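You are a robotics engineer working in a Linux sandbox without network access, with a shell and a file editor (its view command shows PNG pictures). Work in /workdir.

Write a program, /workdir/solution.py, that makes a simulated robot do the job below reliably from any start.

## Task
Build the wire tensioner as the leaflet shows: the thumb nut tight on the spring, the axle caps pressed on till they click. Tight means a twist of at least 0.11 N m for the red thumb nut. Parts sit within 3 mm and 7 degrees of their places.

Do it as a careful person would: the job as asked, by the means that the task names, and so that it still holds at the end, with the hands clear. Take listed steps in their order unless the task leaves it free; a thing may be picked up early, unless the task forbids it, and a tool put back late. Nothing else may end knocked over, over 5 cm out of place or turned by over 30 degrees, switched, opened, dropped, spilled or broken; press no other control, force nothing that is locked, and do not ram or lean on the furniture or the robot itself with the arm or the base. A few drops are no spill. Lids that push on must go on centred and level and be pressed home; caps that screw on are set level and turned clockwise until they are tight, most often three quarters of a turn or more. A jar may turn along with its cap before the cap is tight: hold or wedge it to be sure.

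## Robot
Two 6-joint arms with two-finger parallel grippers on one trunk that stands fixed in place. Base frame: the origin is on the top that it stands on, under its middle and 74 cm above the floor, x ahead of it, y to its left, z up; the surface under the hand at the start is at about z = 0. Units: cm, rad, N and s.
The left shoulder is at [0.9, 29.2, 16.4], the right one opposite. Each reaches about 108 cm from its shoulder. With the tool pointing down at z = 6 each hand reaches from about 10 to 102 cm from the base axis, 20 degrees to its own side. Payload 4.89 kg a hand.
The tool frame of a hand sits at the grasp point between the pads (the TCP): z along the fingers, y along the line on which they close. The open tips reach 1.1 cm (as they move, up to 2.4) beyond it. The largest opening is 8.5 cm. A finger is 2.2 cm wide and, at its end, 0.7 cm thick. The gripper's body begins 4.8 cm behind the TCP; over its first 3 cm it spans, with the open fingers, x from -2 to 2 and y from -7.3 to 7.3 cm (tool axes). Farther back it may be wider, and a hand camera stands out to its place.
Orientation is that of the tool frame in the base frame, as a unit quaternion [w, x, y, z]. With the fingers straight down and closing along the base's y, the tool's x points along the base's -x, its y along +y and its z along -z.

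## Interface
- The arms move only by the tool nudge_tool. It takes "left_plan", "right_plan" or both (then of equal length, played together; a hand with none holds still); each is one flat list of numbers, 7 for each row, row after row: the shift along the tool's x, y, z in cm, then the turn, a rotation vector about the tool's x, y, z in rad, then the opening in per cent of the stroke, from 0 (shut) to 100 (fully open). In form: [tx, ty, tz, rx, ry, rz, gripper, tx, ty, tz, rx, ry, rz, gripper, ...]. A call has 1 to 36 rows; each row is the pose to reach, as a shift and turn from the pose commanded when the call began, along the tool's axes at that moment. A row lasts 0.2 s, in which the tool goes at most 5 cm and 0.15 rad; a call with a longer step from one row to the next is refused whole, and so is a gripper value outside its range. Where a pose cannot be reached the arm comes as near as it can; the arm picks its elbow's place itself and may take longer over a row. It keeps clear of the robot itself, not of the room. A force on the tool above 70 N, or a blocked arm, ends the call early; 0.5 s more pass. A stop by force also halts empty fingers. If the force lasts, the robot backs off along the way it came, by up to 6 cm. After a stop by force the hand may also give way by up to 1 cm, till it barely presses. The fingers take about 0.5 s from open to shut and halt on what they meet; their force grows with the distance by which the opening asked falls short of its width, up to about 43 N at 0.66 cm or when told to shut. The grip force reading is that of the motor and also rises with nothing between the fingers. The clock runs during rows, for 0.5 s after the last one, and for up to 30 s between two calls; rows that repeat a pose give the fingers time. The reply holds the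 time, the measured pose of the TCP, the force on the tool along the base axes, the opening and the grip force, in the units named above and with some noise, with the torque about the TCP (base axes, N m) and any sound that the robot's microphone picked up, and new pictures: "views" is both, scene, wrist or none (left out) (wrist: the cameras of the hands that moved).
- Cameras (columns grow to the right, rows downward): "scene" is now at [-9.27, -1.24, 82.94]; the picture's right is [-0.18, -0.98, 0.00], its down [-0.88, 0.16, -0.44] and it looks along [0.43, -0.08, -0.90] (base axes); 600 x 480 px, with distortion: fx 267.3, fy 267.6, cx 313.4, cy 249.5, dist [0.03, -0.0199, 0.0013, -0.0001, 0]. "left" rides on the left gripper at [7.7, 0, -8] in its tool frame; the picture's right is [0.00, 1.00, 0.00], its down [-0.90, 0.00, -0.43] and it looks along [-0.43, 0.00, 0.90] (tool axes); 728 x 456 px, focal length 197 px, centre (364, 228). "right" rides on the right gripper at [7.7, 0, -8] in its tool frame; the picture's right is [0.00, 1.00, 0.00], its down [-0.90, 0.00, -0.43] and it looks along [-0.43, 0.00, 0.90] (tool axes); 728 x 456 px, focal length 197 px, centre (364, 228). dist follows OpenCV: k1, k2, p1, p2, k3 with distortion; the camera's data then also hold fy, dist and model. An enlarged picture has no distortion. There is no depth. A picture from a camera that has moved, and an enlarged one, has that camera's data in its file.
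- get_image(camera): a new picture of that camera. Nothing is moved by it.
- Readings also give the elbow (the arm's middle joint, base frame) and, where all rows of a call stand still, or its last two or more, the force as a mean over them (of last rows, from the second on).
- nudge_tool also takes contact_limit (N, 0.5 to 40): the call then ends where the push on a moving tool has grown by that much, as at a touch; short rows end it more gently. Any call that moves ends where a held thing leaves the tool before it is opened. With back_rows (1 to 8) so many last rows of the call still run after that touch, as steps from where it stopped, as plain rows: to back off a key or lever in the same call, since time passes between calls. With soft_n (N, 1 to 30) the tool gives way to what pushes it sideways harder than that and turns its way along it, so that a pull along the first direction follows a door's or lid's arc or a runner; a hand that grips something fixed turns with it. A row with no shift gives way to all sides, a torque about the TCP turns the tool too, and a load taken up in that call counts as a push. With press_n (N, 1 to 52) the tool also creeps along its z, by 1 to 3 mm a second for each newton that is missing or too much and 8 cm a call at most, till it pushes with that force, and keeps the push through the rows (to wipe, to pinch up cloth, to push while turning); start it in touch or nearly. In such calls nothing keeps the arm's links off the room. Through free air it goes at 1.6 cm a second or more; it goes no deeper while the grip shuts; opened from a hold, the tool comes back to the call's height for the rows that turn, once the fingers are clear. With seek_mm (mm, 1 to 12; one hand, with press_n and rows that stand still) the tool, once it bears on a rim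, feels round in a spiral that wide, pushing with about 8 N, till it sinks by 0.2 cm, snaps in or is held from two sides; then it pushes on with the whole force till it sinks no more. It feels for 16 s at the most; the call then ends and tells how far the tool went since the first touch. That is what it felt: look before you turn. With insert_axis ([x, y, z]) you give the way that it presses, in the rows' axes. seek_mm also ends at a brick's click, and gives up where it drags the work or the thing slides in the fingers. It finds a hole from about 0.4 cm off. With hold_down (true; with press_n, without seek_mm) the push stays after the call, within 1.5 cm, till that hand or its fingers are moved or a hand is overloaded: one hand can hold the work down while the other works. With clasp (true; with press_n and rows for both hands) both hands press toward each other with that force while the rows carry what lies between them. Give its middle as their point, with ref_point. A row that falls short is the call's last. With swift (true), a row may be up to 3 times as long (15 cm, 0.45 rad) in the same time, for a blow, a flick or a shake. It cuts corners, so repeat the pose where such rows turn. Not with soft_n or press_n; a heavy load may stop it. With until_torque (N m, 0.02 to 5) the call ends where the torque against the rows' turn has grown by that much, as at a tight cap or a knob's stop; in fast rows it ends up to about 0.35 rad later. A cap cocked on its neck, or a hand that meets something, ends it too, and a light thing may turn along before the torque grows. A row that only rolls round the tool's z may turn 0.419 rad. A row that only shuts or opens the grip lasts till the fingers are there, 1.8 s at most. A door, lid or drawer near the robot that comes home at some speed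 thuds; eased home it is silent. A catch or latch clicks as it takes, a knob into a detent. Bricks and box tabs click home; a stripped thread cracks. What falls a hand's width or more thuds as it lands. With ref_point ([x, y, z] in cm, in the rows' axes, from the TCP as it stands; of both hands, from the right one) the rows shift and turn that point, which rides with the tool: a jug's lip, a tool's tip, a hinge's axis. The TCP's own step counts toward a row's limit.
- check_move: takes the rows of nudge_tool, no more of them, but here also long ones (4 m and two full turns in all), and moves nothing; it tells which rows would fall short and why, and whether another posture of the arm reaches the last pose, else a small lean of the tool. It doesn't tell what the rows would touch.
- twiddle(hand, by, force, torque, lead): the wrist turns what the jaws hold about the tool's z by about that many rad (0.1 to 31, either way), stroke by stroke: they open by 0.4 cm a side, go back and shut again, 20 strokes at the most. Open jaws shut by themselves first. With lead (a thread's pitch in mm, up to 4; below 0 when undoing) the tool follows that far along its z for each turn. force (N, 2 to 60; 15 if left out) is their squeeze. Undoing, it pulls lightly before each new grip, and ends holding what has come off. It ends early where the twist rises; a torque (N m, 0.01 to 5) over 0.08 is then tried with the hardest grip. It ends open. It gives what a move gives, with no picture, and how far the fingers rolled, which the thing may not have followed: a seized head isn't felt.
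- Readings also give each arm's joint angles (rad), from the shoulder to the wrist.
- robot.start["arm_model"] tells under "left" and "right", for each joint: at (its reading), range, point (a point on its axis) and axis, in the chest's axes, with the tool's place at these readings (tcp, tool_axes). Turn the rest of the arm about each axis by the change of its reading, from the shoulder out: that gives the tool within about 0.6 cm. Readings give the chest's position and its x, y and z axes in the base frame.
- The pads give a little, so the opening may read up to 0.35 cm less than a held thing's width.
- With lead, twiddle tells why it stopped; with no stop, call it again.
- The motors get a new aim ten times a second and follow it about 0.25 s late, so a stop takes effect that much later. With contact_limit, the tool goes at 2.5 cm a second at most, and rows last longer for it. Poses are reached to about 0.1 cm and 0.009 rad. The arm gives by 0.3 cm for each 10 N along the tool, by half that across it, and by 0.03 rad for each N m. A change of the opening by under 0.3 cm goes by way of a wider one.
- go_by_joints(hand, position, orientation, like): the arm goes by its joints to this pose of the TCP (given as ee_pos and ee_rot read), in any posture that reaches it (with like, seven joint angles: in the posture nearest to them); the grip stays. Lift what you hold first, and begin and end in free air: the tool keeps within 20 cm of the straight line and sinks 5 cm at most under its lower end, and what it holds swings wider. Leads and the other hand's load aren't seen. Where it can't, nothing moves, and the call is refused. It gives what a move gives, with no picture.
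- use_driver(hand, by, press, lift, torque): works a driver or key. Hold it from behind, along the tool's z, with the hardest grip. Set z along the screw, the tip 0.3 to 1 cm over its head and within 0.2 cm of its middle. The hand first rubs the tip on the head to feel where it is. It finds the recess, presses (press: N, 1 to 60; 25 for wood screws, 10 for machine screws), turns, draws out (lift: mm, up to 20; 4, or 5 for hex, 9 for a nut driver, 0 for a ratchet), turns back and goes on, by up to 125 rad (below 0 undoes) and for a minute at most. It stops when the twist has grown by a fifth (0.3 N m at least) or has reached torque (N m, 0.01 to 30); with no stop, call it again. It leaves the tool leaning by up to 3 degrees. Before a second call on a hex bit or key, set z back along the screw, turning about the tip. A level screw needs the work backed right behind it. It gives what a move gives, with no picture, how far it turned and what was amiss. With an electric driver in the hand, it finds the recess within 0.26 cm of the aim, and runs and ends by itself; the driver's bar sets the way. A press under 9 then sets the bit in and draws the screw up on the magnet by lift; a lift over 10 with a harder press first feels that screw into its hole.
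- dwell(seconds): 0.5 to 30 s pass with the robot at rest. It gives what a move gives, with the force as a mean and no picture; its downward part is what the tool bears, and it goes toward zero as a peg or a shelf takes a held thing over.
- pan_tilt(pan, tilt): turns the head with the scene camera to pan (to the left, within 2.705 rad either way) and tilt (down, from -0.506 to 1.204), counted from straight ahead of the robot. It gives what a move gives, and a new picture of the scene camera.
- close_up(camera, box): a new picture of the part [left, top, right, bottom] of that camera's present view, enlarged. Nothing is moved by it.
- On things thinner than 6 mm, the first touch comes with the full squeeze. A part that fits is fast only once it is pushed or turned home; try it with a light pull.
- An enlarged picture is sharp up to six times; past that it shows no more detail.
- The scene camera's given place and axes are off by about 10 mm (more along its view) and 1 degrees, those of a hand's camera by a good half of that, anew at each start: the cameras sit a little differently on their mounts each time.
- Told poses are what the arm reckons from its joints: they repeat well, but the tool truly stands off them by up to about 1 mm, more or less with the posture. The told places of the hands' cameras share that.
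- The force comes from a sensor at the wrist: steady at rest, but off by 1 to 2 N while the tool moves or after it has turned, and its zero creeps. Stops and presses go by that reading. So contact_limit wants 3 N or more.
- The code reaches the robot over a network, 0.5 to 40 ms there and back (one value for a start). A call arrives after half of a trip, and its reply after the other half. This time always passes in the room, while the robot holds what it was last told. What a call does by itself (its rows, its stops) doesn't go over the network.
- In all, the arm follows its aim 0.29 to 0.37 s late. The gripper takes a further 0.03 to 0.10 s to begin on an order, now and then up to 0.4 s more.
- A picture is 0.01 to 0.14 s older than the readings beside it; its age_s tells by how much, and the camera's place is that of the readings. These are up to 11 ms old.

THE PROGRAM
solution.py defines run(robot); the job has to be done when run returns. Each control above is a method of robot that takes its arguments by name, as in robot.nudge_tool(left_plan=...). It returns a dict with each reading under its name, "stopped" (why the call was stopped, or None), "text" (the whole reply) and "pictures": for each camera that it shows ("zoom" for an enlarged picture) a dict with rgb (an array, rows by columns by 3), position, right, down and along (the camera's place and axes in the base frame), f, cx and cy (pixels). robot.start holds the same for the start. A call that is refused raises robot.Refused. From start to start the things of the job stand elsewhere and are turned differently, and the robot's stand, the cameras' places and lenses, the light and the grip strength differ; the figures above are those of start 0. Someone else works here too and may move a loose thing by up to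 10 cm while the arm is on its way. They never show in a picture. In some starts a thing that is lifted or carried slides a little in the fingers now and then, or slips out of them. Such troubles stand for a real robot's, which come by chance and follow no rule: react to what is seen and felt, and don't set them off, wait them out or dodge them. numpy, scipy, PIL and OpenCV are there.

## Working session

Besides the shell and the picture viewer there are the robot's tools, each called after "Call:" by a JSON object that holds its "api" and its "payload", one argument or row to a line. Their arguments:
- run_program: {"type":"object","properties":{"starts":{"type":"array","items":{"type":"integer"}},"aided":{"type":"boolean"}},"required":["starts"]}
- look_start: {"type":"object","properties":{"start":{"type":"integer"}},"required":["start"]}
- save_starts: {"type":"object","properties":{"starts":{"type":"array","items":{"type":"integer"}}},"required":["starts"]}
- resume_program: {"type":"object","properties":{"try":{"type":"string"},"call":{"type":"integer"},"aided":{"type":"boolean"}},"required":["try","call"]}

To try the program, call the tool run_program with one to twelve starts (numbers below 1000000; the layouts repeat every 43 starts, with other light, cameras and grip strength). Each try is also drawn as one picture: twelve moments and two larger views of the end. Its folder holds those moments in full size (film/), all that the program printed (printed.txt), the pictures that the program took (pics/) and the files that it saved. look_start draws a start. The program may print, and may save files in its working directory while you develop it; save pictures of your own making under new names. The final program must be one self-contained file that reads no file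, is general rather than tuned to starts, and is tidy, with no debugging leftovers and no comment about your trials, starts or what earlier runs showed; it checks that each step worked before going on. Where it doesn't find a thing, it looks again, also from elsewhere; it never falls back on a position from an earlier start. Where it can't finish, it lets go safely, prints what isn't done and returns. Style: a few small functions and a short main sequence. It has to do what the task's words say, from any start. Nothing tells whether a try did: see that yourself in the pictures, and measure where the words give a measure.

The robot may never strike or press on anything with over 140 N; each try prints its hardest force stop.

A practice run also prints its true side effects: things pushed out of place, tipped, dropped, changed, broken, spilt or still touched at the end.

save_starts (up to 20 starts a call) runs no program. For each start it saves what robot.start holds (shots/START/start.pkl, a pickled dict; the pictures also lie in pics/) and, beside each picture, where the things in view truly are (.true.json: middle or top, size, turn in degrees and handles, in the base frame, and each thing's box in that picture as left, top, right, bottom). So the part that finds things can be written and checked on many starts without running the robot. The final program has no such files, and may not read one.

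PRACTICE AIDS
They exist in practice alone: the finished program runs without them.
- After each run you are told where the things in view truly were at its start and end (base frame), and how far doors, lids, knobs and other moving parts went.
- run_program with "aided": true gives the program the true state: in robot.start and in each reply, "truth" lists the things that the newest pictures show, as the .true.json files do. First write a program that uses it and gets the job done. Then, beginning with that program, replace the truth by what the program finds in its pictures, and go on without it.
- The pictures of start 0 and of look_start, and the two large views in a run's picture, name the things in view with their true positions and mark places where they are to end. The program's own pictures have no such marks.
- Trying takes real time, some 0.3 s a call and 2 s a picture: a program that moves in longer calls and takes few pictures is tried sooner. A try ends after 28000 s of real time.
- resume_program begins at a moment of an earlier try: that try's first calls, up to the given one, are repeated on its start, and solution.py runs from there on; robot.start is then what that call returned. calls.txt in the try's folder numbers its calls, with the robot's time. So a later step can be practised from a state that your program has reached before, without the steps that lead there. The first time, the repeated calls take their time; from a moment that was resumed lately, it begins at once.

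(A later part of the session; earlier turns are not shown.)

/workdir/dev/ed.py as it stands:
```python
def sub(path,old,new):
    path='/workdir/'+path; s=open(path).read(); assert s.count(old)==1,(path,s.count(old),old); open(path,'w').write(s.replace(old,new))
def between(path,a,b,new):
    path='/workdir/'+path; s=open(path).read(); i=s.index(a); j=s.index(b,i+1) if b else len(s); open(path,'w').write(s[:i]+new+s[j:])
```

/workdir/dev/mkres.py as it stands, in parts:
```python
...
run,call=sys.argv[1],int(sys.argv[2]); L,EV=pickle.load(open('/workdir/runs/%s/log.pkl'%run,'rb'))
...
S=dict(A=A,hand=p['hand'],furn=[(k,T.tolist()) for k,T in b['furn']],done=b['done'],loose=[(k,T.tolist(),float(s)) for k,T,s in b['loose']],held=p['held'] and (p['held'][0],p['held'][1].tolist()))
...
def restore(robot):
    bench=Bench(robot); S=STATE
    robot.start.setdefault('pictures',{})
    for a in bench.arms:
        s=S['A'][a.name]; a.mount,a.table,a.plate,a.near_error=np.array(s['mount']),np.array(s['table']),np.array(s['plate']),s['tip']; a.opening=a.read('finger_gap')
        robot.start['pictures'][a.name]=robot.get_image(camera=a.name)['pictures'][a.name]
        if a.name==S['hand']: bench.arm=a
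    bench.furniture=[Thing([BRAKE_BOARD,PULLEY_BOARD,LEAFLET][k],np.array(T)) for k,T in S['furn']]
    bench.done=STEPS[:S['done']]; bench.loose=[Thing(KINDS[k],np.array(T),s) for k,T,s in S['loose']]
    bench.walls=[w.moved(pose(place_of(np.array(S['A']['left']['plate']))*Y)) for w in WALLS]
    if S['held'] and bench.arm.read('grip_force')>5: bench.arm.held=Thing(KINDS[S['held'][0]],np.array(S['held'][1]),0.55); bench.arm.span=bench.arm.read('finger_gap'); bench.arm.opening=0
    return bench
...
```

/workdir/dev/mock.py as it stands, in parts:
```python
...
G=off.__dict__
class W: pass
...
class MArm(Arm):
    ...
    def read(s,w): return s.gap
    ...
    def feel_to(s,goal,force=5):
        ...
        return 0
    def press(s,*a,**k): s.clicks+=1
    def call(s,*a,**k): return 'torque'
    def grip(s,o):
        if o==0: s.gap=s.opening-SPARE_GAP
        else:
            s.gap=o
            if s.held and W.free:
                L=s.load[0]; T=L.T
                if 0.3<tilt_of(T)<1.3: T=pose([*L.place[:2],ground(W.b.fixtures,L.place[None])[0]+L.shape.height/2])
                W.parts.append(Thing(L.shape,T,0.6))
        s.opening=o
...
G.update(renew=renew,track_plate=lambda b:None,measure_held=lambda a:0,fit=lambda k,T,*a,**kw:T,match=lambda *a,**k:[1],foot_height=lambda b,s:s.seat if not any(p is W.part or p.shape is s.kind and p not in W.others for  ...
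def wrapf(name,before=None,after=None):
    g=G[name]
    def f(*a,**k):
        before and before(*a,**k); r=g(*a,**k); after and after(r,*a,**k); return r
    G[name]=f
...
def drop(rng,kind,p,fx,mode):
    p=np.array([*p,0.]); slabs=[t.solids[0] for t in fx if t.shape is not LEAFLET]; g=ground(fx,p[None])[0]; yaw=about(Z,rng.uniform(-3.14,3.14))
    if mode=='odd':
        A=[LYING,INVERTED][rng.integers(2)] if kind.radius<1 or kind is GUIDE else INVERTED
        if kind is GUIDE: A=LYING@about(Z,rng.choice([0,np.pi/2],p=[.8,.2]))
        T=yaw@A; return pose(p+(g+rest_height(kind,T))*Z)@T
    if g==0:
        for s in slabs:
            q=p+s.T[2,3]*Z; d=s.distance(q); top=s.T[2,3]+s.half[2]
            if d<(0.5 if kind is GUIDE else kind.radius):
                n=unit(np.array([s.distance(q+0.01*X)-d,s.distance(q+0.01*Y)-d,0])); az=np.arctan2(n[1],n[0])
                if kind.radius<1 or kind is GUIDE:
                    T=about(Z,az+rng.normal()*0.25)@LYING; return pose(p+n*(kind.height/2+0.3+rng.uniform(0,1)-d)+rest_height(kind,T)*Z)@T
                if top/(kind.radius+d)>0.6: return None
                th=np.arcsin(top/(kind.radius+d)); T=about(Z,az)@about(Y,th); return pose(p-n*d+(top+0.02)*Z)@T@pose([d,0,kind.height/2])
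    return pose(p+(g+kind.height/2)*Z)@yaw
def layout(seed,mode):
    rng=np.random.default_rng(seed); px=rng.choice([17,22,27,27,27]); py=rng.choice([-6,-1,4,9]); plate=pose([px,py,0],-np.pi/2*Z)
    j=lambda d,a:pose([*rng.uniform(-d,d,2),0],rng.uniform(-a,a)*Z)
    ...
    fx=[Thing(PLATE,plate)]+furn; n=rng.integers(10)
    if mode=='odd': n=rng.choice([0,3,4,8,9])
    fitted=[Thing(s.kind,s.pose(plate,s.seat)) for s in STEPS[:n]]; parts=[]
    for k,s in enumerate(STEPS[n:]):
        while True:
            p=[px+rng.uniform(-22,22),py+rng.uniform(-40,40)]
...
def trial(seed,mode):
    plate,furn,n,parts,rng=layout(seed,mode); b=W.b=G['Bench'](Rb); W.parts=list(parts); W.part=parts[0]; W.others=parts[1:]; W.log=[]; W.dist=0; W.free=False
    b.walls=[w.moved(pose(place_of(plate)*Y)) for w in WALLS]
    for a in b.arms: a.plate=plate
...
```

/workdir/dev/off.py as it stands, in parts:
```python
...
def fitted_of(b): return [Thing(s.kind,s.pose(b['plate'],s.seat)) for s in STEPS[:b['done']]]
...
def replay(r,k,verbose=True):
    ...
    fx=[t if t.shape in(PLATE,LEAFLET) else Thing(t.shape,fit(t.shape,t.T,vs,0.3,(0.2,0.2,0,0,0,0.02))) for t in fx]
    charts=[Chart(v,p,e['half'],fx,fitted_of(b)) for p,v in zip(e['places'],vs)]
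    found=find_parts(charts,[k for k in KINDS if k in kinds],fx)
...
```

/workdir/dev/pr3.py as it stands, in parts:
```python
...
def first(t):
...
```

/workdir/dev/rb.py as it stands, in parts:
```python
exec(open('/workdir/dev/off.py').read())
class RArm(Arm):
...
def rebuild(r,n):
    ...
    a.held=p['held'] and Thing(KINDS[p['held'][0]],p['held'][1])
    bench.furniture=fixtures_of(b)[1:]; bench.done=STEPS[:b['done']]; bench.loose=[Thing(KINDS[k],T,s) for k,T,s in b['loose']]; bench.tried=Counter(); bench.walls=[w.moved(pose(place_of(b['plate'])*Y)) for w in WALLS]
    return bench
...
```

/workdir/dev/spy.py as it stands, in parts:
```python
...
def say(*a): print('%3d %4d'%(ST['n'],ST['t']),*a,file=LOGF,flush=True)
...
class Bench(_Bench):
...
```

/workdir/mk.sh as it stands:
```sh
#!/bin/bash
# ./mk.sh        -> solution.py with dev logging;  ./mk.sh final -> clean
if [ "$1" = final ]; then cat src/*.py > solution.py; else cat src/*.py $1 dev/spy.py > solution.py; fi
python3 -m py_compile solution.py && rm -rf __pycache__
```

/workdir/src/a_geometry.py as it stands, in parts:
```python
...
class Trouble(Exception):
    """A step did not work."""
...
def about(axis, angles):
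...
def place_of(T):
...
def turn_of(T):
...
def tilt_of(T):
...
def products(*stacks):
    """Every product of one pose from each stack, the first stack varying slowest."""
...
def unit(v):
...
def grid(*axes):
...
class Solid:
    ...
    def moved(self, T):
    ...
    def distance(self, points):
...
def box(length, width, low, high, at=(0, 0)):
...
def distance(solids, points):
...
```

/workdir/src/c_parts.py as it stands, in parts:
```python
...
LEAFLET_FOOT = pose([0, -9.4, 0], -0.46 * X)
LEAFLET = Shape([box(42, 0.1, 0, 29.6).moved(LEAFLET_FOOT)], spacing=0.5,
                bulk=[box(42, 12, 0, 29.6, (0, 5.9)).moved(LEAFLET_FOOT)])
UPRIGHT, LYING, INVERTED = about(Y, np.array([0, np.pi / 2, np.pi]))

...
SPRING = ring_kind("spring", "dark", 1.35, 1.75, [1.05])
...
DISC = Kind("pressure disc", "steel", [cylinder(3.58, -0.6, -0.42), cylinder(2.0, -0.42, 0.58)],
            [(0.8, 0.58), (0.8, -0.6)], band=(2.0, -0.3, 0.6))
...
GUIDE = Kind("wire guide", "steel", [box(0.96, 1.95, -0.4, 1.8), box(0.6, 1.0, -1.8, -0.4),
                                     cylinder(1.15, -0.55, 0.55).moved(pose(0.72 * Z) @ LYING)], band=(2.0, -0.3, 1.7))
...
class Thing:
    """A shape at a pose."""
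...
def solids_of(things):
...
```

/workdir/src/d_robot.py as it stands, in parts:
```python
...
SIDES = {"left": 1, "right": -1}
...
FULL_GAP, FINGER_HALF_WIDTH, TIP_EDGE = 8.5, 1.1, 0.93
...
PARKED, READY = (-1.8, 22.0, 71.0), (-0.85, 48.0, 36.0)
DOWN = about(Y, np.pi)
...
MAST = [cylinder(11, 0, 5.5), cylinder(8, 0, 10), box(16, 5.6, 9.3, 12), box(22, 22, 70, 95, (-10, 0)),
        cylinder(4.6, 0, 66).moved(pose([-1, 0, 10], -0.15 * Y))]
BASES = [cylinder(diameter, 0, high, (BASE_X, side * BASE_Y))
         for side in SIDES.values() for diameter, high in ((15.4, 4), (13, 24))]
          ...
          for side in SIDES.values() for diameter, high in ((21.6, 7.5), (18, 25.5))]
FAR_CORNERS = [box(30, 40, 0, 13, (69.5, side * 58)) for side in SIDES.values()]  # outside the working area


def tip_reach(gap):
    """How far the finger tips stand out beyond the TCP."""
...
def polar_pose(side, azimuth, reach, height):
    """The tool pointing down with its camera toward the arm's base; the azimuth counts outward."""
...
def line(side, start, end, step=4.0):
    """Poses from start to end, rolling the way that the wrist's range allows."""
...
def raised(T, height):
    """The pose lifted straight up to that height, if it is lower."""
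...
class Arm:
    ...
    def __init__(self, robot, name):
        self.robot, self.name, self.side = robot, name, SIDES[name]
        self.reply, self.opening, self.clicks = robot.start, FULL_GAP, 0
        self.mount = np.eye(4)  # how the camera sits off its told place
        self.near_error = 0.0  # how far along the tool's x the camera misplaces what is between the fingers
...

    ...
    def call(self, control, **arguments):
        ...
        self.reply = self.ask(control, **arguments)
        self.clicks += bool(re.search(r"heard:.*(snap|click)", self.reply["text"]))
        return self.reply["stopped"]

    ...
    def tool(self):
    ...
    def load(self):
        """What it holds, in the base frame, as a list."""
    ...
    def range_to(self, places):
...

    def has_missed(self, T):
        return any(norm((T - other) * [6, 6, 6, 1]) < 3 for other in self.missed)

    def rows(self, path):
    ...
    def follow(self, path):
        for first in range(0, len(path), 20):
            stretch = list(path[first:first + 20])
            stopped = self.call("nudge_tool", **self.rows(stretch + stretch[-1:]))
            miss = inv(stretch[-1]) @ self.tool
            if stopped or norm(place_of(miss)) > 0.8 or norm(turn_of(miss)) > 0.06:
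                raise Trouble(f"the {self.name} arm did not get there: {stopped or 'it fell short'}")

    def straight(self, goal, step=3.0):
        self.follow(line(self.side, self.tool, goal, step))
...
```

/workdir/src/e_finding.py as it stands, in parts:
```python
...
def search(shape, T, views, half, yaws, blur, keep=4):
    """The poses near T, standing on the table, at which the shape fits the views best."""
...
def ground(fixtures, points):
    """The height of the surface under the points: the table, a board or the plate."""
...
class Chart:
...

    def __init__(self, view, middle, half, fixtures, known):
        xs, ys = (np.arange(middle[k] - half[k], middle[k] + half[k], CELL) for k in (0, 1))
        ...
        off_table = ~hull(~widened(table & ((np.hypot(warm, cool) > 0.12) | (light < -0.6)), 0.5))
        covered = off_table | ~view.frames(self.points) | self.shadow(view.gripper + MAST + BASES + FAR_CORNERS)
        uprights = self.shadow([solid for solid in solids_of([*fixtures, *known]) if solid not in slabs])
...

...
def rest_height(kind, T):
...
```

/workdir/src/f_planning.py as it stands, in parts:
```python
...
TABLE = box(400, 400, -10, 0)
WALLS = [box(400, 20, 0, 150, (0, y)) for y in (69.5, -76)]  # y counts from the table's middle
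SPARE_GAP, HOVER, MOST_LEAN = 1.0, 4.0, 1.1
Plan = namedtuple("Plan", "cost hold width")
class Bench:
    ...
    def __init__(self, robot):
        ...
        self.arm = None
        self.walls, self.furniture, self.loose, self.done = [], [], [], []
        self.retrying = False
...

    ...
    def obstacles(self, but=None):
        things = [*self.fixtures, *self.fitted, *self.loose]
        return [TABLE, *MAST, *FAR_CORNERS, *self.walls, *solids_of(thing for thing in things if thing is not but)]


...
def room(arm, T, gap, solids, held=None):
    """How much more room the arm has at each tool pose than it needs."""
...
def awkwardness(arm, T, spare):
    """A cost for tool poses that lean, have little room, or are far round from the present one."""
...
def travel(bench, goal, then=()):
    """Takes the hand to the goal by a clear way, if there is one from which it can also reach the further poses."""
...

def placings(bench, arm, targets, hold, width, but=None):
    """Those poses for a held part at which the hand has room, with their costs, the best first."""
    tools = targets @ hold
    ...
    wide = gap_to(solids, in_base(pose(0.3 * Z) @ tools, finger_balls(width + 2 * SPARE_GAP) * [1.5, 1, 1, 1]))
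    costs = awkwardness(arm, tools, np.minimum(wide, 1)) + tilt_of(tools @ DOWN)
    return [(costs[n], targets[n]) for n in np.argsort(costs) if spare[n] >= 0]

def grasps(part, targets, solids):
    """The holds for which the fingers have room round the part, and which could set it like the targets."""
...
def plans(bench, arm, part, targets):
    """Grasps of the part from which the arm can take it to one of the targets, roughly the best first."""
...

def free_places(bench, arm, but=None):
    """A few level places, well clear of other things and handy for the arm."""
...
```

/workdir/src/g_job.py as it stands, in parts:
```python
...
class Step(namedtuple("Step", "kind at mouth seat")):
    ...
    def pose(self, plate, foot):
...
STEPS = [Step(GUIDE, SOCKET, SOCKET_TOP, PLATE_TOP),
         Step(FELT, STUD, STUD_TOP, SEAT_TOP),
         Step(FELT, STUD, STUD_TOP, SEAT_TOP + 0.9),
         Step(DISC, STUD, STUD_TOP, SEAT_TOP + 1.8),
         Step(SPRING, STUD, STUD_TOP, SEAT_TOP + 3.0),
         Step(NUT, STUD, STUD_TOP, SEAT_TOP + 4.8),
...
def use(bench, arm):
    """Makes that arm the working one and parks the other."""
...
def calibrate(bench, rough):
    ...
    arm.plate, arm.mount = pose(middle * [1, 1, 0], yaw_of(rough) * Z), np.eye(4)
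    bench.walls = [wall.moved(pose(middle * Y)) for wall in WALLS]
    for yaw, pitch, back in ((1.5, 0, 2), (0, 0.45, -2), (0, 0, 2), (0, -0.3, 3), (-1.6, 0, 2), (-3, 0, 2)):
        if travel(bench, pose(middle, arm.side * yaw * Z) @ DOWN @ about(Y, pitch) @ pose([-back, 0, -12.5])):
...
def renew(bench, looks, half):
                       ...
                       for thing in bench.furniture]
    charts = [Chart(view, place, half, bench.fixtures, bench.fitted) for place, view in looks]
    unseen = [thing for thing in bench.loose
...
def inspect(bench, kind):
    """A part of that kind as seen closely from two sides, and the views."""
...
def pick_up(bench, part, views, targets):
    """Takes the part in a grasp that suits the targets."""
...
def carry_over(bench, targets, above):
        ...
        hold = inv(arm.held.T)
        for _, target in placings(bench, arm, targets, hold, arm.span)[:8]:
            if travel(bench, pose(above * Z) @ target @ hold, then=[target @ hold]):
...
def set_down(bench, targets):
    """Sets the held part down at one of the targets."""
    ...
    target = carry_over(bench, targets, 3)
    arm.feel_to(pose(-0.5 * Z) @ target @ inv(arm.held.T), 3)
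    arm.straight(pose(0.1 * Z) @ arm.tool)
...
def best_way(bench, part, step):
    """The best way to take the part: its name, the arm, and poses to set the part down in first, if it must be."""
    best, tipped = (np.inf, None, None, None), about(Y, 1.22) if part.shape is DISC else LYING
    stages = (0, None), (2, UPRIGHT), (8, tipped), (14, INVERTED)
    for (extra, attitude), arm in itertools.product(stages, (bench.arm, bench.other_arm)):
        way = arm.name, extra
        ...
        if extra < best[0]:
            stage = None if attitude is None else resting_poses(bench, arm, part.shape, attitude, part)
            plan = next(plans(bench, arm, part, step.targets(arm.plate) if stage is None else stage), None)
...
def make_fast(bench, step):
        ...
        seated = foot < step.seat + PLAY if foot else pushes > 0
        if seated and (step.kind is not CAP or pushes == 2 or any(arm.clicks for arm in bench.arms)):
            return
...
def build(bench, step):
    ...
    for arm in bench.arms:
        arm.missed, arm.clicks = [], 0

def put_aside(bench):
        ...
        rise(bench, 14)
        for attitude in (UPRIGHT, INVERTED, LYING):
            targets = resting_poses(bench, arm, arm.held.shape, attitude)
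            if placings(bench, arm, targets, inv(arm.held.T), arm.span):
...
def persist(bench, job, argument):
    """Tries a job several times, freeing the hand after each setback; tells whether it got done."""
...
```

```bash
cd /workdir && cat > dev/b_short.py <<'E'
def devrun(robot):
    bench=restore(robot); arm=bench.arm; step=STEPS[8]
    def pr(tag): print(tag, place_of(arm.tool), turn_of(arm.tool@DOWN), arm.read('force'), arm.read('ft_torque'), arm.read('finger_gap'), arm.read('joint angles'), [l for l in arm.reply['text'].split('\n') if ':' not in l[:28] or l.startswith(('heard','stop','note'))][:3])
    pr('start')
    arm.grip(max(arm.read("finger_gap"), 1.0) + SPARE_GAP); pr('open')
    arm.held=None
    goal=raised(arm.tool, step.mouth+2.5 + tip_reach(arm.opening))
    print(place_of(goal), len(line(arm.side,arm.tool,goal,1.5)))
    try: arm.straight(goal,1.5)
    except Trouble as e: print(e)
    pr('up'); print(arm.reply['text'][:1500])
    arm.straight(goal,1.5); pr('again')
E
python3 dev/mkres.py 018_start9 370 dev/b_short.py && ./mk.sh dev/_res.py
```

```text
(no output)
```

Call:
{"api": "resume_program", "payload": {
  "try": "018_start9",
  "call": 370,
  "aided": true
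}}

```text
start 9: the program ran to its end; ended at 689 s after 5 calls; force stops 0; side effects: none; picture: runs/019_start9/film.png
truly, at the start (base frame, cm): felt pad middle [37.9, 31.1, 0.5], turned -89.0 degrees; felt pad middle [14.6, -0.8, 0.5], turned -119.0 degrees; pressure disc middle [18.5, 32.6, 0.6], turned 62.0 degrees; brake spring middle [35.6, 2.4, 0.9], turned -79.0 degrees; large wire pulley middle [18.7, -32.2, 1.4], turned -99.0 degrees; small wire pulley middle [24.4, -35.2, 1.3], turned 159.0 degrees; wire guide middle [36.4, -8.9, 1.8], turned -58.0 degrees; red thumb nut middle [19.1, 26.3, 1.5], turned -60.0 degrees; axle cap middle [31.0, -32.9, 1.6], turned 11.0 degrees; axle cap middle [11.3, -8.8, 0.8], turned -110.0 degrees; tensioner leaflet middle [50.8, -0.9, 13.3], turned -85.0 degrees; grease tin middle [66.0, -51.0, 3.0], turned -78.0 degrees; pulley board middle [27.7, -25.0, 1.1], turned -92.0 degrees; brake board middle [27.0, 20.5, 0.8], turned -90.0 degrees; varnish tin middle [64.0, 52.0, 6.0], turned -78.0 degrees
truly, at the end (base frame, cm): felt pad middle [28.5, 2.0, 2.6], turned -95.0 degrees; felt pad middle [28.5, 2.0, 3.5], turned -132.0 degrees; pressure disc middle [28.5, 2.1, 4.6], turned 40.0 degrees; large wire pulley middle [25.2, -3.2, 3.0], turned -38.0 degrees; small wire pulley middle [29.2, -6.6, 3.0], turned -170.0 degrees; wire guide middle [24.7, 5.6, 3.4], turned -91.0 degrees; red thumb nut middle [28.4, 2.0, 7.6], turned -103.0 degrees; axle cap middle [25.2, -3.2, 4.5], turned 21.0 degrees; axle cap middle [11.3, -8.8, 0.8], turned -110.0 degrees; tensioner plate middle [27.0, -1.0, 4.1], turned -90.0 degrees; pulley board middle [27.7, -25.0, 1.1], turned -92.0 degrees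; tensioner leaflet middle [50.8, -0.9, 13.3], turned -85.0 degrees; brake board middle [27.0, 20.5, 0.8], turned -90.0 degrees
start [25.25 -3.17  6.22] [-0.01  0.01  0.52] [-4.6, 5.3, 22.0] [0.12, 0.12, 0.01] 1.36 [0.883, 0.218, 0.0, 2.129, 2.346, 1.557, 1.401] ["left joints allow a turn about the tool's z of: [4.363, -1.571]", 'heard: snap']
open [25.25 -3.16  6.22] [-0.    0.02  0.52] [-0.4, 0.1, 0.1] [-0.02, -0.07, 0.01] 2.36 [0.883, 0.218, 0.0, 2.129, 2.344, 1.555, 1.401] ["left joints allow a turn about the tool's z of: [4.363, -1.571]"]
[25.25 -3.16  9.69] 3
up [25.27 -3.16  8.98] [-0.    0.02  0.52] [-0.1, -0.2, -0.6] [0.03, -0.01, -0.01] 2.4 [0.883, 0.168, 0.0, 2.1, 2.264, 1.555, 1.4] ["left joints allow a turn about the tool's z of: [4.363, -1.571]"]
t: 688.2
left_ee_pos: [25.27, -3.16, 8.98]
left_ee_rot: [-0.008, -0.256, 0.967, -0.002]
left_force: [-0.1, -0.2, -0.6]
left_ft_torque: [0.03, -0.01, -0.01]
left_finger_gap: 2.4
left_grip_force: 0.1
left_joint angles: [0.883, 0.168, 0.0, 2.1, 2.264, 1.555, 1.4]
left_elbow: [9.9, 36.11, 58.31]
right_ee_pos: [-11.79, -23.71, 71.14]
right_ee_rot: [0.0, 0.782, -0.623, -0.001]
right_force: [-4.8, -12.2, -6.9]
right_ft_torque: [1.72, -0.68, -0.02]
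right_finger_gap: 4.56
right_grip_force: 0.0
right_joint angles: [1.789, -0.063, 0.0, 0.436, 0.377, 1.569, -0.009]
right_elbow: [5.9, -44.8, 58.8]
left joints allow a turn about the tool's z of: [4.363, -1.571]
chest position: [0.01, -0.01, 16.39]
chest axes: [[1.0, 0.0, 0.0], [0.0, 1.0, 0.0], [0.0, 0.0, 1.0]]
head pan, tilt: [-0.035, 1.201]
again [25.31 -3.15  9.71] [-0.    0.02  0.52] [0.0, 0.1, -1.1] [0.0, -0.02, -0.03] 2.4 [0.883, 0.155, 0.0, 2.091, 2.243, 1.555, 1.4] ["left joints allow a turn about the tool's z of: [4.363, -1.571]"]
```

```bash
cd /workdir && ls runs | tail -3 && cp -r src /tmp/src_018 && cd dev && python3 - <<'E'
from ed import *
# --- follow / pop
sub('src/d_robot.py','''        for first in range(0, len(path), 20):
            stretch = list(path[first:first + 20])
            stopped = self.call("nudge_tool", **self.rows(stretch + stretch[-1:]))
            miss = inv(stretch[-1]) @ self.tool
            if stopped or norm(place_of(miss)) > 0.8 or norm(turn_of(miss)) > 0.06:
                raise Trouble(f"the {self.name} arm did not get there: {stopped or 'it fell short'}")
''','''        for first in range(0, len(path), 20):
            stretch = list(path[first:first + 20])
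            stopped = self.call("nudge_tool", **self.rows(stretch + stretch[-1:]))
            if not stopped and not self.is_at(stretch[-1], 0.5) and self.is_at(stretch[-1], 1.5):
                stopped = self.call("nudge_tool", **self.rows(stretch[-1:] * 2))
            if stopped or not self.is_at(stretch[-1], 0.8):
                raise Trouble(f"the {self.name} arm did not get there: {stopped or 'it fell short'}")
''')
sub('src/d_robot.py','''    def has_missed(self, T):''','''    def is_at(self, T, within):
        miss = inv(T) @ self.tool
        return max(norm(place_of(miss)), 13 * norm(turn_of(miss))) < within

    def has_missed(self, T):''')
sub('src/d_robot.py','''        self.clicks += bool(re.search(r"heard:.*(snap|click)", self.reply["text"]))
''','''        for sound in re.findall(r"snap|click|pop", "".join(re.findall(r"heard:.*", self.reply["text"]))):
            self.clicked = sound != "pop"
''')
sub('src/d_robot.py','''self.reply, self.opening, self.clicks = robot.start, FULL_GAP, 0
''','''self.reply, self.opening = robot.start, FULL_GAP
        self.clicked = False  # whether a cap has been heard to click on, and not to pop off again
''')
sub('src/g_job.py','any(arm.clicks for arm in bench.arms)','bench.arm.clicked')
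sub('src/g_job.py','arm.missed, arm.clicks = [], 0','arm.missed, arm.clicked = [], False')
# --- room
sub('src/d_robot.py','''FAR_CORNERS = [box(30, 40, 0, 13, (69.5, side * 58)) for side in SIDES.values()]  # outside the working area
''','')
sub('src/f_planning.py','''WALLS = [box(400, 20, 0, 150, (0, y)) for y in (69.5, -76)]  # y counts from the table's middle
''','''# Counted from the plate: the walls, and the far corners of the table, where things stand that are no part of the job.
WALLS = [box(400, 20, 0, 150, (0, 69.5)), box(400, 20, 0, 150, (0, -76)), box(20, 400, 0, 150, (54, 0))]
FAR_CORNERS = [box(20, 30, 0, 13, (38, side * 59)) for side in SIDES.values()]
''')
sub('src/f_planning.py','self.walls, self.furniture, self.loose, self.done = [], [], [], []','self.walls, self.corners, self.furniture, self.loose, self.done = [], [], [], [], []')
sub('src/f_planning.py','''        things = [*self.fixtures, *self.fitted, *self.loose]
        return [TABLE, *MAST, *FAR_CORNERS, *self.walls, *solids_of(thing for thing in things if thing is not but)]
''','''        things = [thing for thing in (*self.fixtures, *self.fitted, *self.loose) if thing is not but]
        berths = [LEAFLET_BERTH.moved(thing.T) for thing in things if thing.shape is LEAFLET]
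        return [TABLE, *MAST, *self.walls, *self.corners, *berths, *solids_of(things)]
''')
sub('src/c_parts.py','''                bulk=[box(42, 12, 0, 29.6, (0, 5.9)).moved(LEAFLET_FOOT)])
''','''                bulk=[box(42, 12, 0, 29.6, (0, 5.9)).moved(LEAFLET_FOOT), box(42, 19.3, 0, 0.5)])
LEAFLET_BERTH = box(45, 13, 7, 31, (0, 5.2)).moved(LEAFLET_FOOT)  # the arms give the light sheet more room
''')
sub('src/g_job.py','''    bench.walls = [wall.moved(pose(middle * Y)) for wall in WALLS]
''','''    bench.walls, bench.corners = ([solid.moved(pose(middle * [1, 1, 0])) for solid in solids]
                                  for solids in (WALLS, FAR_CORNERS))
''')
sub('src/e_finding.py','def __init__(self, view, middle, half, fixtures, known):','def __init__(self, view, middle, half, fixtures, known, ignored):')
sub('src/e_finding.py','MAST + BASES + FAR_CORNERS)','MAST + BASES + ignored)')
sub('src/g_job.py','bench.fixtures, bench.fitted) for place, view in looks]','bench.fixtures, bench.fitted, bench.corners) for place, view in looks]')
# --- dev helpers
sub('dev/off.py',"fx,fitted_of(b)) for p,v","fx,fitted_of(b),[s.moved(pose(place_of(b['plate']))) for s in FAR_CORNERS]) for p,v")
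sub('dev/rb.py',"bench.walls=[w.moved(pose(place_of(b['plate'])*Y)) for w in WALLS]","bench.walls,bench.corners=([w.moved(pose(place_of(b['plate']))) for w in S] for S in (WALLS,FAR_CORNERS))")
sub('dev/mock.py',"b.walls=[w.moved(pose(place_of(plate)*Y)) for w in WALLS]","b.walls,b.corners=([w.moved(pose(place_of(plate))) for w in S] for S in (WALLS,FAR_CORNERS))")
sub('dev/mock.py',"s.clicks+=1","s.clicked=True")
sub('dev/mkres.py',"bench.walls=[w.moved(pose(place_of(np.array(S['A']['left']['plate']))*Y)) for w in WALLS]","bench.walls,bench.corners=([w.moved(pose(place_of(np.array(S['A']['left']['plate'])))) for w in Q] for Q in (WALLS,FAR_CORNERS))")
E
cd .. && ./mk.sh && echo ok
```

```text
018_start8
018_start9
019_start9
ok
```

```bash
cd /workdir/dev && python3 - <<'E'
from ed import *
sub('src/f_planning.py','''def placings(bench, arm, targets, hold, width, but=None):
    """Those poses for a held part at which the hand has room, with their costs, the best first."""''','''def placings(bench, arm, targets, hold, width, but=None, slack=0.0):
    """Those poses for a held part at which the hand has room, the best first."""''')
sub('src/f_planning.py','''    costs = awkwardness(arm, tools, np.minimum(wide, 1)) + tilt_of(tools @ DOWN)
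    return [(costs[n], targets[n]) for n in np.argsort(costs) if spare[n] >= 0]''','''    costs = awkwardness(arm, tools, np.minimum(wide, 1)) + tilt_of(tools @ DOWN) + 20 * np.maximum(-spare, 0)
    return [targets[n] for n in np.argsort(costs) if spare[n] >= -slack]''')
sub('src/g_job.py','for _, target in placings(bench, arm, targets, hold, arm.span)[:8]:','for target in placings(bench, arm, targets, hold, arm.span, slack=0.25)[:8]:')
between('src/f_planning.py','def free_places',None,'''def free_places(bench, arm, part):
    """A few level places for a part, well clear of other things and handy for the arm."""
    places, patch = grid(np.arange(14, 41, 2), np.arange(-30, 31, 2), [0]), grid(*[np.arange(-5, 6)] * 2, [0])
    places[:, 2] = ground(bench.fixtures, places)
    points, solids = places[:, None] + patch, bench.obstacles(part)
    uneven = ground(bench.fixtures, points.reshape(-1, 3)).reshape(len(places), -1) != places[:, 2:]
    clear = np.where(uneven | (distance(solids, points + 0.5 * Z) < 0.45), norm(patch, axis=1), 6).min(1)
    costs = 0.04 * np.abs(arm.range_to(places) - 52) + 0.02 * norm(places - part.place, axis=1) - clear
    costs += 9 * (places[:, 2] > 1) + 0.4 * np.maximum(16 - distance(solids, places + 20 * Z), 0)
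    chosen = []
    for place in places[np.argsort(costs)]:
        if len(chosen) < 3 and all(norm(place - other) > 9 for other in chosen):
            chosen.append(place)
    return np.array(chosen)


def stopovers(kind):
    """Tilts at which a part may be set down on its way to upright, by cost; from the odd ones it topples."""
    if kind is DISC:
        return {2: 0, 8: 1.22, 14: np.pi}
    return {2: 0, 8: np.pi / 2, 9: 3 * np.pi / 4 - np.arctan2(kind.radius, kind.height / 2) / 2, 14: np.pi}


def resting_poses(bench, arm, part, tilt):
    """Poses in which a part can be set down at a free place; a tilted one points where the hand has room to lean."""
    kind, attitude, sideways = part.shape, about(Y, tilt), 0 < tilt < np.pi
    headings = grid([-1, 1], [1.2, 1.57, 1.94]).prod(1) if sideways or not kind.is_round else [0]
    spots = products(pose(free_places(bench, arm, part) + (rest_height(kind, attitude) + 0.05) * Z), about(Z, headings))
    if sideways:
        leans = [spots @ about(Y, 0.75) @ DOWN @ pose(-3 * Z, roll * Z) for roll in (0, np.pi)]
        spare = np.max([room(arm, tools, kind.band[0] + SPARE_GAP, bench.obstacles(part)) for tools in leans], 0)
        spots = spots[spare >= min(spare.max(), 0.1)]
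    return products(spots, attitude, kind.symmetries)
''')
sub('src/g_job.py','''    best, tipped = (np.inf, None, None, None), about(Y, 1.22) if part.shape is DISC else LYING
    stages = (0, None), (2, UPRIGHT), (8, tipped), (14, INVERTED)
    for (extra, attitude), arm in itertools.product(stages, (bench.arm, bench.other_arm)):''','''    best, stages = (np.inf, None, None, None), {0: None, **stopovers(part.shape)}
    for (extra, tilt), arm in itertools.product(stages.items(), (bench.arm, bench.other_arm)):''')
sub('src/g_job.py','stage = None if attitude is None else resting_poses(bench, arm, part.shape, attitude, part)','stage = None if tilt is None else resting_poses(bench, arm, part, tilt)')
sub('src/g_job.py','''        for attitude in (UPRIGHT, INVERTED, LYING):
            targets = resting_poses(bench, arm, arm.held.shape, attitude)''','''        for tilt in (0, np.pi, np.pi / 2):
            targets = resting_poses(bench, arm, arm.load[0], tilt)''')
# mock: toppling, noise, honest grip_on_post
sub('dev/mock.py',"                if 0.3<tilt_of(T)<1.3: T=pose([*L.place[:2],ground(W.b.fixtures,L.place[None])[0]+L.shape.height/2])\n",
"""                t=tilt_of(T); t2=0 if t<1.3 else np.pi/2 if t<2.6 else np.pi
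                T=pose(turn=unit(np.cross(Z,T[:3,2]))*(t2-t))@T; T[:3,3]=[*L.place[:2],ground(W.b.fixtures,L.place[None])[0]+rest_height(L.shape,T)]
""")
sub('dev/mock.py',"def wrapf(","""def mh(a):
    if not hasattr(a.held,'noisy'): a.held=Thing(a.held.shape,pose(W.rng.normal(size=3)*[0.08,0,0.03])@a.held.T); a.held.noisy=1
    return 0
G.update(measure_held=mh,grip_on_post=lambda b,s:False)
def wrapf(""")
sub('dev/mock.py',"W.log=[]; W.dist=0;","W.log=[]; W.rng=rng; W.dist=0;")
sub('dev/mock.py',"if mode=='odd': n=rng.choice([0,3,4,8,9])","if mode=='odd': n=rng.choice([0,3,4,8,9])\n    if mode in('cap','disc'): n=8 if mode=='cap' else 3")
sub('dev/mock.py',"    if mode=='odd':\n        A=","    if mode in('cap','disc'): T=yaw@INVERTED; return pose(p+(g+rest_height(kind,T))*Z)@T\n    if mode=='odd':\n        A=")
E
(timeout 550 python3 mock.py 0 16 cap > /tmp/m1.txt 2>&1 &) ; timeout 550 python3 mock.py 0 24 disc > /tmp/m2.txt 2>&1; sleep 5; cat /tmp/m1.txt /tmp/m2.txt | cut -c1-230
```

```text
0 ok axle cap [ 37.1 -21.9   1.6] t180 az130 pl[27.  4.] 16s stage9 p150/l29 p60/l30
1 ok axle cap [28.7 -9.6  1.6] t180 az103 pl[27.  4.] 22s stage9 p120/l59 p59/l30
2 ok axle cap [11.6 -6.4  0.8] t180 az60 pl[27. -1.] 16s stage9 p120/l59 p59/l30
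3 ok axle cap [37.5 30.5  0.8] t179 az-77 pl[27. -6.] 21s stage9 p120/l59 p59/l30
4 ok axle cap [ 45.9 -16.8   0.8] t180 az39 pl[27.  9.] 21s stage9 p120/l59 p59/l30
5 ok axle cap [15.3  3.8  0.8] t179 az170 pl[27.  9.] 17s stage9 nr p120/l59 p59/l30
6 ok axle cap [ 42.4 -35.3   0.8] t180 az172 pl[27.  4.] 19s >r stage9 p120/l59 p60/l30
7 ok axle cap [ 17.3 -15.6   0.8] t180 az-19 pl[27.  4.] 17s stage9 p120/l59 p59/l30
8 ok axle cap [ 16.3 -26.2   0.8] t179 az-110 pl[27. -1.] 25s stage9 p150/l29 p59/l30
9 ok axle cap [  7.9 -30.5   0.8] t179 az118 pl[27.  9.] 19s stage9 p150/l30 p59/l30
10 ok axle cap [19.9 15.1  0.8] t180 az91 pl[27.  9.] 25s stage9 p150/l29 p59/l30
11 ok axle cap [17.5  7.   1.6] t180 az-80 pl[17. -6.] 23s stage9 p120/l59 p60/l30
12 ok axle cap [34.5 34.7  0.8] t180 az152 pl[27. -1.] 22s stage9 p120/l59 p59/l30
13 ok axle cap [ 40.8 -24.4   0.8] t180 az-22 pl[27.  9.] 19s stage9 p120/l59 p59/l30
14 ok axle cap [-2.2 20.8  0.8] t180 az84 pl[17.  9.] 24s stage9 p120/l59 p59/l30
15 ok axle cap [15.2  6.8  0.8] t180 az160 pl[27.  4.] 25s stage9 p120/l59 p59/l30
0 ok pressure disc [ 37.1 -21.9   1.4] t180 az130 pl[27.  4.] 6s stage8 p120/l59 p0/l0
1 FAIL pressure disc [28.7 -9.6  1.4] t180 az103 pl[27.  4.] 108s stage14 p180/l0 stage14 p180/l0 stage14 >l stage14 p179/l0 stage14 p180/l0 stage14 >r stage14 p180/l0 [the pressure disc does not come into a fit gras
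2 ok pressure disc [11.6 -6.4  0.6] t180 az60 pl[27. -1.] 15s stage8 >l stage8 p120/l59 p0/l0
3 ok pressure disc [37.5 30.5  0.6] t179 az-77 pl[27. -6.] 11s stage8 >r stage8 p120/l59 p0/l0
4 FAIL pressure disc [ 45.9 -16.8   0.6] t180 az39 pl[27.  9.] 113s stage14 p180/l0 stage14 p180/l0 stage14 >l stage14 p165/l15 stage14 p165/l15 stage14 >r stage14 p180/l0 [the pressure disc does not come into a fit gr
5 ok pressure disc [15.3  3.8  0.6] t179 az170 pl[27.  9.] 21s stage14 p180/l0 stage8 >l stage8 p120/l59 >r p0/l0
6 ok pressure disc [ 42.4 -35.3   0.6] t180 az172 pl[27.  4.] 11s >r stage8 >l stage8 p120/l59 p0/l0
7 FAIL pressure disc [ 17.3 -15.6   0.6] t180 az-19 pl[27.  4.] 113s stage14 p180/l0 stage14 p180/l0 stage14 >r stage14 p180/l0 stage14 p179/l0 stage14 >l stage14 p180/l0 [the pressure disc does not come into a fit gras
8 ok pressure disc [ 16.3 -26.2   0.6] t179 az-110 pl[27. -1.] 14s stage14 p180/l0 stage8 p120/l59 p0/l0
9 ok pressure disc [  7.9 -30.5   0.6] t179 az118 pl[27.  9.] 13s stage14 p165/l15 stage8 p120/l60 p0/l0
10 ok pressure disc [19.9 15.1  0.6] t180 az91 pl[27.  9.] 15s stage8 >l stage8 p120/l59 p0/l0
11 ok pressure disc [17.5  7.   1.4] t180 az-80 pl[17. -6.] 15s stage8 >r stage8 p120/l59 p0/l0
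12 ok pressure disc [ 28.8 -32.5   0.6] t180 az-87 pl[27. -1.] 12s stage14 p180/l0 stage8 p120/l59 p0/l0
```

```bash
cd /workdir/dev && cat > /tmp/dd.py <<'E'
import sys; sys.path.insert(0,'/workdir/dev')
from mock import *
for seed in (1,4,7,0):
    plate,furn,n,parts,rng=layout(seed,'disc'); b=G['Bench'](Rb)
    b.walls,b.corners=([w.moved(pose(place_of(plate))) for w in S] for S in (WALLS,FAR_CORNERS))
    for a in b.arms: a.plate=plate
    b.furniture=furn; b.done=STEPS[:n]; b.loose=list(parts); b.arm=b.arms[0]; part=parts[0]
    print(seed,place_of(plate),part.place)
    for arm in b.arms:
        st=resting_poses(b,arm,part,1.22); gs=list(grasps(part,st,b.obstacles(part)))
        tools=part.T@np.array([g.hold for g in gs]); ok=np.array([room(arm,pose(.3*Z)@t[None],g.width+1,b.obstacles(part))[0] for t,g in zip(tools,gs)])>=0
        seen={}
        for g in gs:
            k=(g.width,*inv(g.hold)[:3,2:].round(2).ravel())
            if k not in seen: seen[k]=len(placings(b,arm,st,g.hold,g.width,part))
        print('  ',arm.name,free_places(b,arm,part).tolist(),len(st)//24,'grasps',len(gs),'pickable',ok.sum(),'seats',len(seen),'placeable',sum(v>0 for v in seen.values()),[(np.round(k,2).tolist(),v) for k,v in seen.items() if v][:3])
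E
python3 /tmp/dd.py
```

```text
1 [27.  4.  0.] [28.678 -9.621  1.38 ]
   left [[26.0, -12.0, 0.8], [26.0, 20.0, 0.8], [14.0, -30.0, 0.0]] 11 grasps 288 pickable 36 seats 12 placeable 6 [([3.58, 0.87, 0.8, 0.0, 0.0, 0.5, 2.37], 8), ([3.58, 0.87, 0.8, 0.0, 0.0, 0.5, 2.27], 8), ([3.58, 0.87, 0.8, 0.0, 0.0, 0.5, 2.17], 8)]
   right [[28.0, -12.0, 0.8], [24.0, 20.0, 0.8], [14.0, -30.0, 0.0]] 12 grasps 288 pickable 30 seats 12 placeable 6 [([3.58, 0.87, 0.8, 0.0, 0.0, 0.5, 2.37], 5), ([3.58, 0.87, 0.8, 0.0, 0.0, 0.5, 2.27], 5), ([3.58, 0.87, 0.8, 0.0, 0.0, 0.5, 2.17], 5)]
4 [27.  9.  0.] [ 45.877 -16.785   0.58 ]
   left [[28.0, -8.0, 0.8], [40.0, -28.0, 0.0], [30.0, -30.0, 0.0]] 11 grasps 288 pickable 36 seats 12 placeable 6 [([3.58, 0.87, 0.8, 0.0, 0.0, 0.5, 2.37], 6), ([3.58, 0.87, 0.8, 0.0, 0.0, 0.5, 2.27], 6), ([3.58, 0.87, 0.8, 0.0, 0.0, 0.5, 2.17], 6)]
   right [[40.0, -28.0, 0.0], [14.0, 18.0, 0.0], [30.0, -30.0, 0.0]] 9 grasps 288 pickable 27 seats 12 placeable 0 []
7 [27.  4.  0.] [ 17.251 -15.61    0.58 ]
   left [[14.0, -16.0, 0.0], [26.0, -12.0, 0.8], [14.0, -30.0, 0.0]] 10 grasps 190 pickable 53 seats 12 placeable 6 [([3.58, 0.87, 0.8, 0.0, 0.0, 0.5, 2.37], 6), ([3.58, 0.87, 0.8, 0.0, 0.0, 0.5, 2.27], 6), ([3.58, 0.87, 0.8, 0.0, 0.0, 0.5, 2.17], 6)]
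   right [[30.0, -12.0, 0.8], [14.0, -16.0, 0.0], [26.0, 20.0, 0.8]] 11 grasps 190 pickable 51 seats 12 placeable 6 [([3.58, 0.87, 0.8, 0.0, 0.0, 0.5, 2.37], 4), ([3.58, 0.87, 0.8, 0.0, 0.0, 0.5, 2.27], 4), ([3.58, 0.87, 0.8, 0.0, 0.0, 0.5, 2.17], 4)]
0 [27.  4.  0.] [ 37.105 -21.948   1.38 ]
   left [[14.0, -16.0, 0.0], [32.0, -18.0, 0.8], [14.0, -26.0, 0.0]] 10 grasps 294 pickable 30 seats 18 placeable 18 [([3.58, 0.87, 0.8, 0.0, 0.0, 0.5, 2.37], 4), ([3.58, 0.87, 0.8, 0.0, 0.0, 0.5, 2.27], 5), ([3.58, 0.87, 0.8, 0.0, 0.0, 0.5, 2.17], 4)]
   right [[32.0, -18.0, 0.8], [14.0, -16.0, 0.0], [22.0, 22.0, 0.8]] 10 grasps 294 pickable 54 seats 18 placeable 18 [([3.58, 0.87, 0.8, 0.0, 0.0, 0.5, 2.37], 4), ([3.58, 0.87, 0.8, 0.0, 0.0, 0.5, 2.27], 4), ([3.58, 0.87, 0.8, 0.0, 0.0, 0.5, 2.17], 4)]
```

```bash
cd /workdir/dev && python3 - <<'E'
from ed import *
sub('src/f_planning.py','''    spots = products(pose(free_places(bench, arm, part) + (rest_height(kind, attitude) + 0.05) * Z), about(Z, headings))
''','''    height = rest_height(kind, attitude) + (0.4 if tilt % (np.pi / 2) else 0.05)
    spots = products(pose(free_places(bench, arm, part) + height * Z), about(Z, headings))
''')
sub('src/g_job.py',"arm.feel_to(pose(-0.5 * Z) @ target @ inv(arm.held.T), 3)","arm.feel_to(pose(-0.8 * Z) @ target @ inv(arm.held.T), 3)")
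E
(timeout 400 python3 mock.py 0 12 disc > /tmp/m1.txt 2>&1 &) ; timeout 400 python3 mock.py 12 24 disc > /tmp/m2.txt 2>&1; sleep 15; cat /tmp/m1.txt /tmp/m2.txt | cut -c1-200
```

```text
0 ok pressure disc [ 37.1 -21.9   1.4] t180 az130 pl[27.  4.] 8s stage8 p120/l59 p0/l0
1 ok pressure disc [28.7 -9.6  1.4] t180 az103 pl[27.  4.] 8s stage8 p120/l59 p0/l0
2 ok pressure disc [11.6 -6.4  0.6] t180 az60 pl[27. -1.] 7s stage8 p120/l59 p0/l0
3 ok pressure disc [37.5 30.5  0.6] t179 az-77 pl[27. -6.] 12s stage8 >r stage8 p120/l59 p0/l0
4 ok pressure disc [ 45.9 -16.8   0.6] t180 az39 pl[27.  9.] 13s stage8 >l stage8 p120/l59 p0/l0
5 ok pressure disc [15.3  3.8  0.6] t179 az170 pl[27.  9.] 22s stage14 p180/l0 stage8 >l stage8 p120/l59 >r p0/l0
6 ok pressure disc [ 42.4 -35.3   0.6] t180 az172 pl[27.  4.] 8s >r stage8 p120/l59 p0/l0
7 ok pressure disc [ 17.3 -15.6   0.6] t180 az-19 pl[27.  4.] 7s stage8 p120/l59 p0/l0
8 ok pressure disc [ 16.3 -26.2   0.6] t179 az-110 pl[27. -1.] 12s stage14 p180/l0 stage8 p120/l59 p0/l0
9 ok pressure disc [  7.9 -30.5   0.6] t179 az118 pl[27.  9.] 10s stage8 >r stage8 p120/l59 p0/l0
10 ok pressure disc [19.9 15.1  0.6] t180 az91 pl[27.  9.] 8s stage8 p120/l59 p0/l0
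11 ok pressure disc [17.5  7.   1.4] t180 az-80 pl[17. -6.] 8s stage8 p120/l59 p0/l0
12 ok pressure disc [ 28.8 -32.5   0.6] t180 az-87 pl[27. -1.] 12s stage8 >r stage8 p120/l59 p0/l0
13 ok pressure disc [ 40.8 -24.4   0.6] t180 az-22 pl[27.  9.] 7s stage8 p120/l59 p0/l0
14 ok pressure disc [-2.2 20.8  0.6] t180 az84 pl[17.  9.] 8s stage8 p120/l59 p0/l0
15 ok pressure disc [15.2  6.8  0.6] t180 az160 pl[27.  4.] 10s stage8 p120/l59 p0/l0
16 ok pressure disc [ 35.6 -23.6   0.6] t180 az68 pl[27.  4.] 7s stage8 p120/l59 p0/l0
17 ok pressure disc [ 31.6 -24.3   0.6] t179 az179 pl[27.  9.] 12s stage8 >r stage8 p120/l59 p0/l0
18 ok pressure disc [37.4 31.6  0.6] t180 az139 pl[27. -1.] 7s stage8 p120/l59 p0/l0
19 ok pressure disc [36.4  8.6  0.6] t180 az-24 pl[27. -1.] 8s stage8 p120/l59 p0/l0
20 ok pressure disc [ 16.9 -16.9   0.6] t180 az-153 pl[27. -1.] 17s stage14 >l stage14 p165/l15 stage8 p120/l59 p0/l0
21 ok pressure disc [19.4 21.5  1.4] t180 az-21 pl[22.  9.] 16s >r stage8 >l stage8 p120/l59 p0/l0
22 ok pressure disc [14.5 22.8  0.6] t180 az-28 pl[27. -1.] 7s stage8 p120/l59 p0/l0
23 ok pressure disc [ 10.4 -30.9   0.6] t180 az-16 pl[17.  4.] 11s stage8 >r stage8 p120/l59 p0/l0
```

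```bash
cd /workdir && python3 - <<'E'
import json,glob
for s in (0,2,5,14):
    T={}
    for f in glob.glob('shots/%d/**/*.true.json'%s,recursive=True):
        d=json.load(open(f)); 
        if isinstance(d,dict): d=d.get('things',d)
        for t in d: T[t['name']]=t
    print(s,[(k,t['centre']) for k,t in T.items() if 'leaf' in k])
E
cat > dev/x_mess.py <<'E'

def devrun(robot):
    leaf=[t['centre'] for t in robot.start.get('truth') or [] if 'leaflet' in t['name']]
    mess=[]
    for c,m in (((53.1,-2.6),[(DISC,1.92),(SPRING,np.pi/2)]),((LEAF2),[(DISC,1.92),(GUIDE,np.pi/2)])):
        if leaf and norm(np.subtract(leaf[0][:2],c))<0.2: mess=m
    bench = Bench(robot)
    if all(persist(bench, get_bearings, arm) for arm in bench.arms):
        for kind,tilt in mess:
            def upset(bench,_):
                part,views=inspect(bench,kind)
                if not next(plans(bench,bench.arm,part,resting_poses(bench,bench.arm,part,tilt)),None):
                    use(bench,bench.other_arm); part,views=inspect(bench,kind)
                stage=resting_poses(bench,bench.arm,part,tilt); pick_up(bench,part,views,stage); set_down(bench,stage)
            say('MESS',kind.name,persist(bench,upset,None)); bench.last_seen=None
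        all(persist(bench, build, step) for step in STEPS)
        with suppress(Trouble):
            travel(bench, polar_pose(bench.arm.side, *READY))
    left = [step.kind.name for step in STEPS[len(bench.done):]]
    print("not done: " + ", ".join(left) if left else "the wire tensioner is built")
E
```

```text
0 [('tensioner leaflet', [53.1, -2.6, 13.3])]
2 [('tensioner leaflet', [53.8, 0.3, 13.3])]
5 [('tensioner leaflet', [50.7, 0.1, 13.3])]
14 [('tensioner leaflet', [53.2, 9.9, 13.3])]
```

```bash
cd /workdir && sed -i 's/(LEAF2)/(53.8,0.3)/' dev/x_mess.py && ./mk.sh dev/x_mess.py && awk 'length>120{print FILENAME": "FNR": "length}' src/*.py
```

```text
src/b_fitting.py: 12: 122
src/b_fitting.py: 67: 123
src/b_fitting.py: 147: 122
src/b_fitting.py: 155: 121
src/d_robot.py: 45: 121
src/e_finding.py: 66: 122
```

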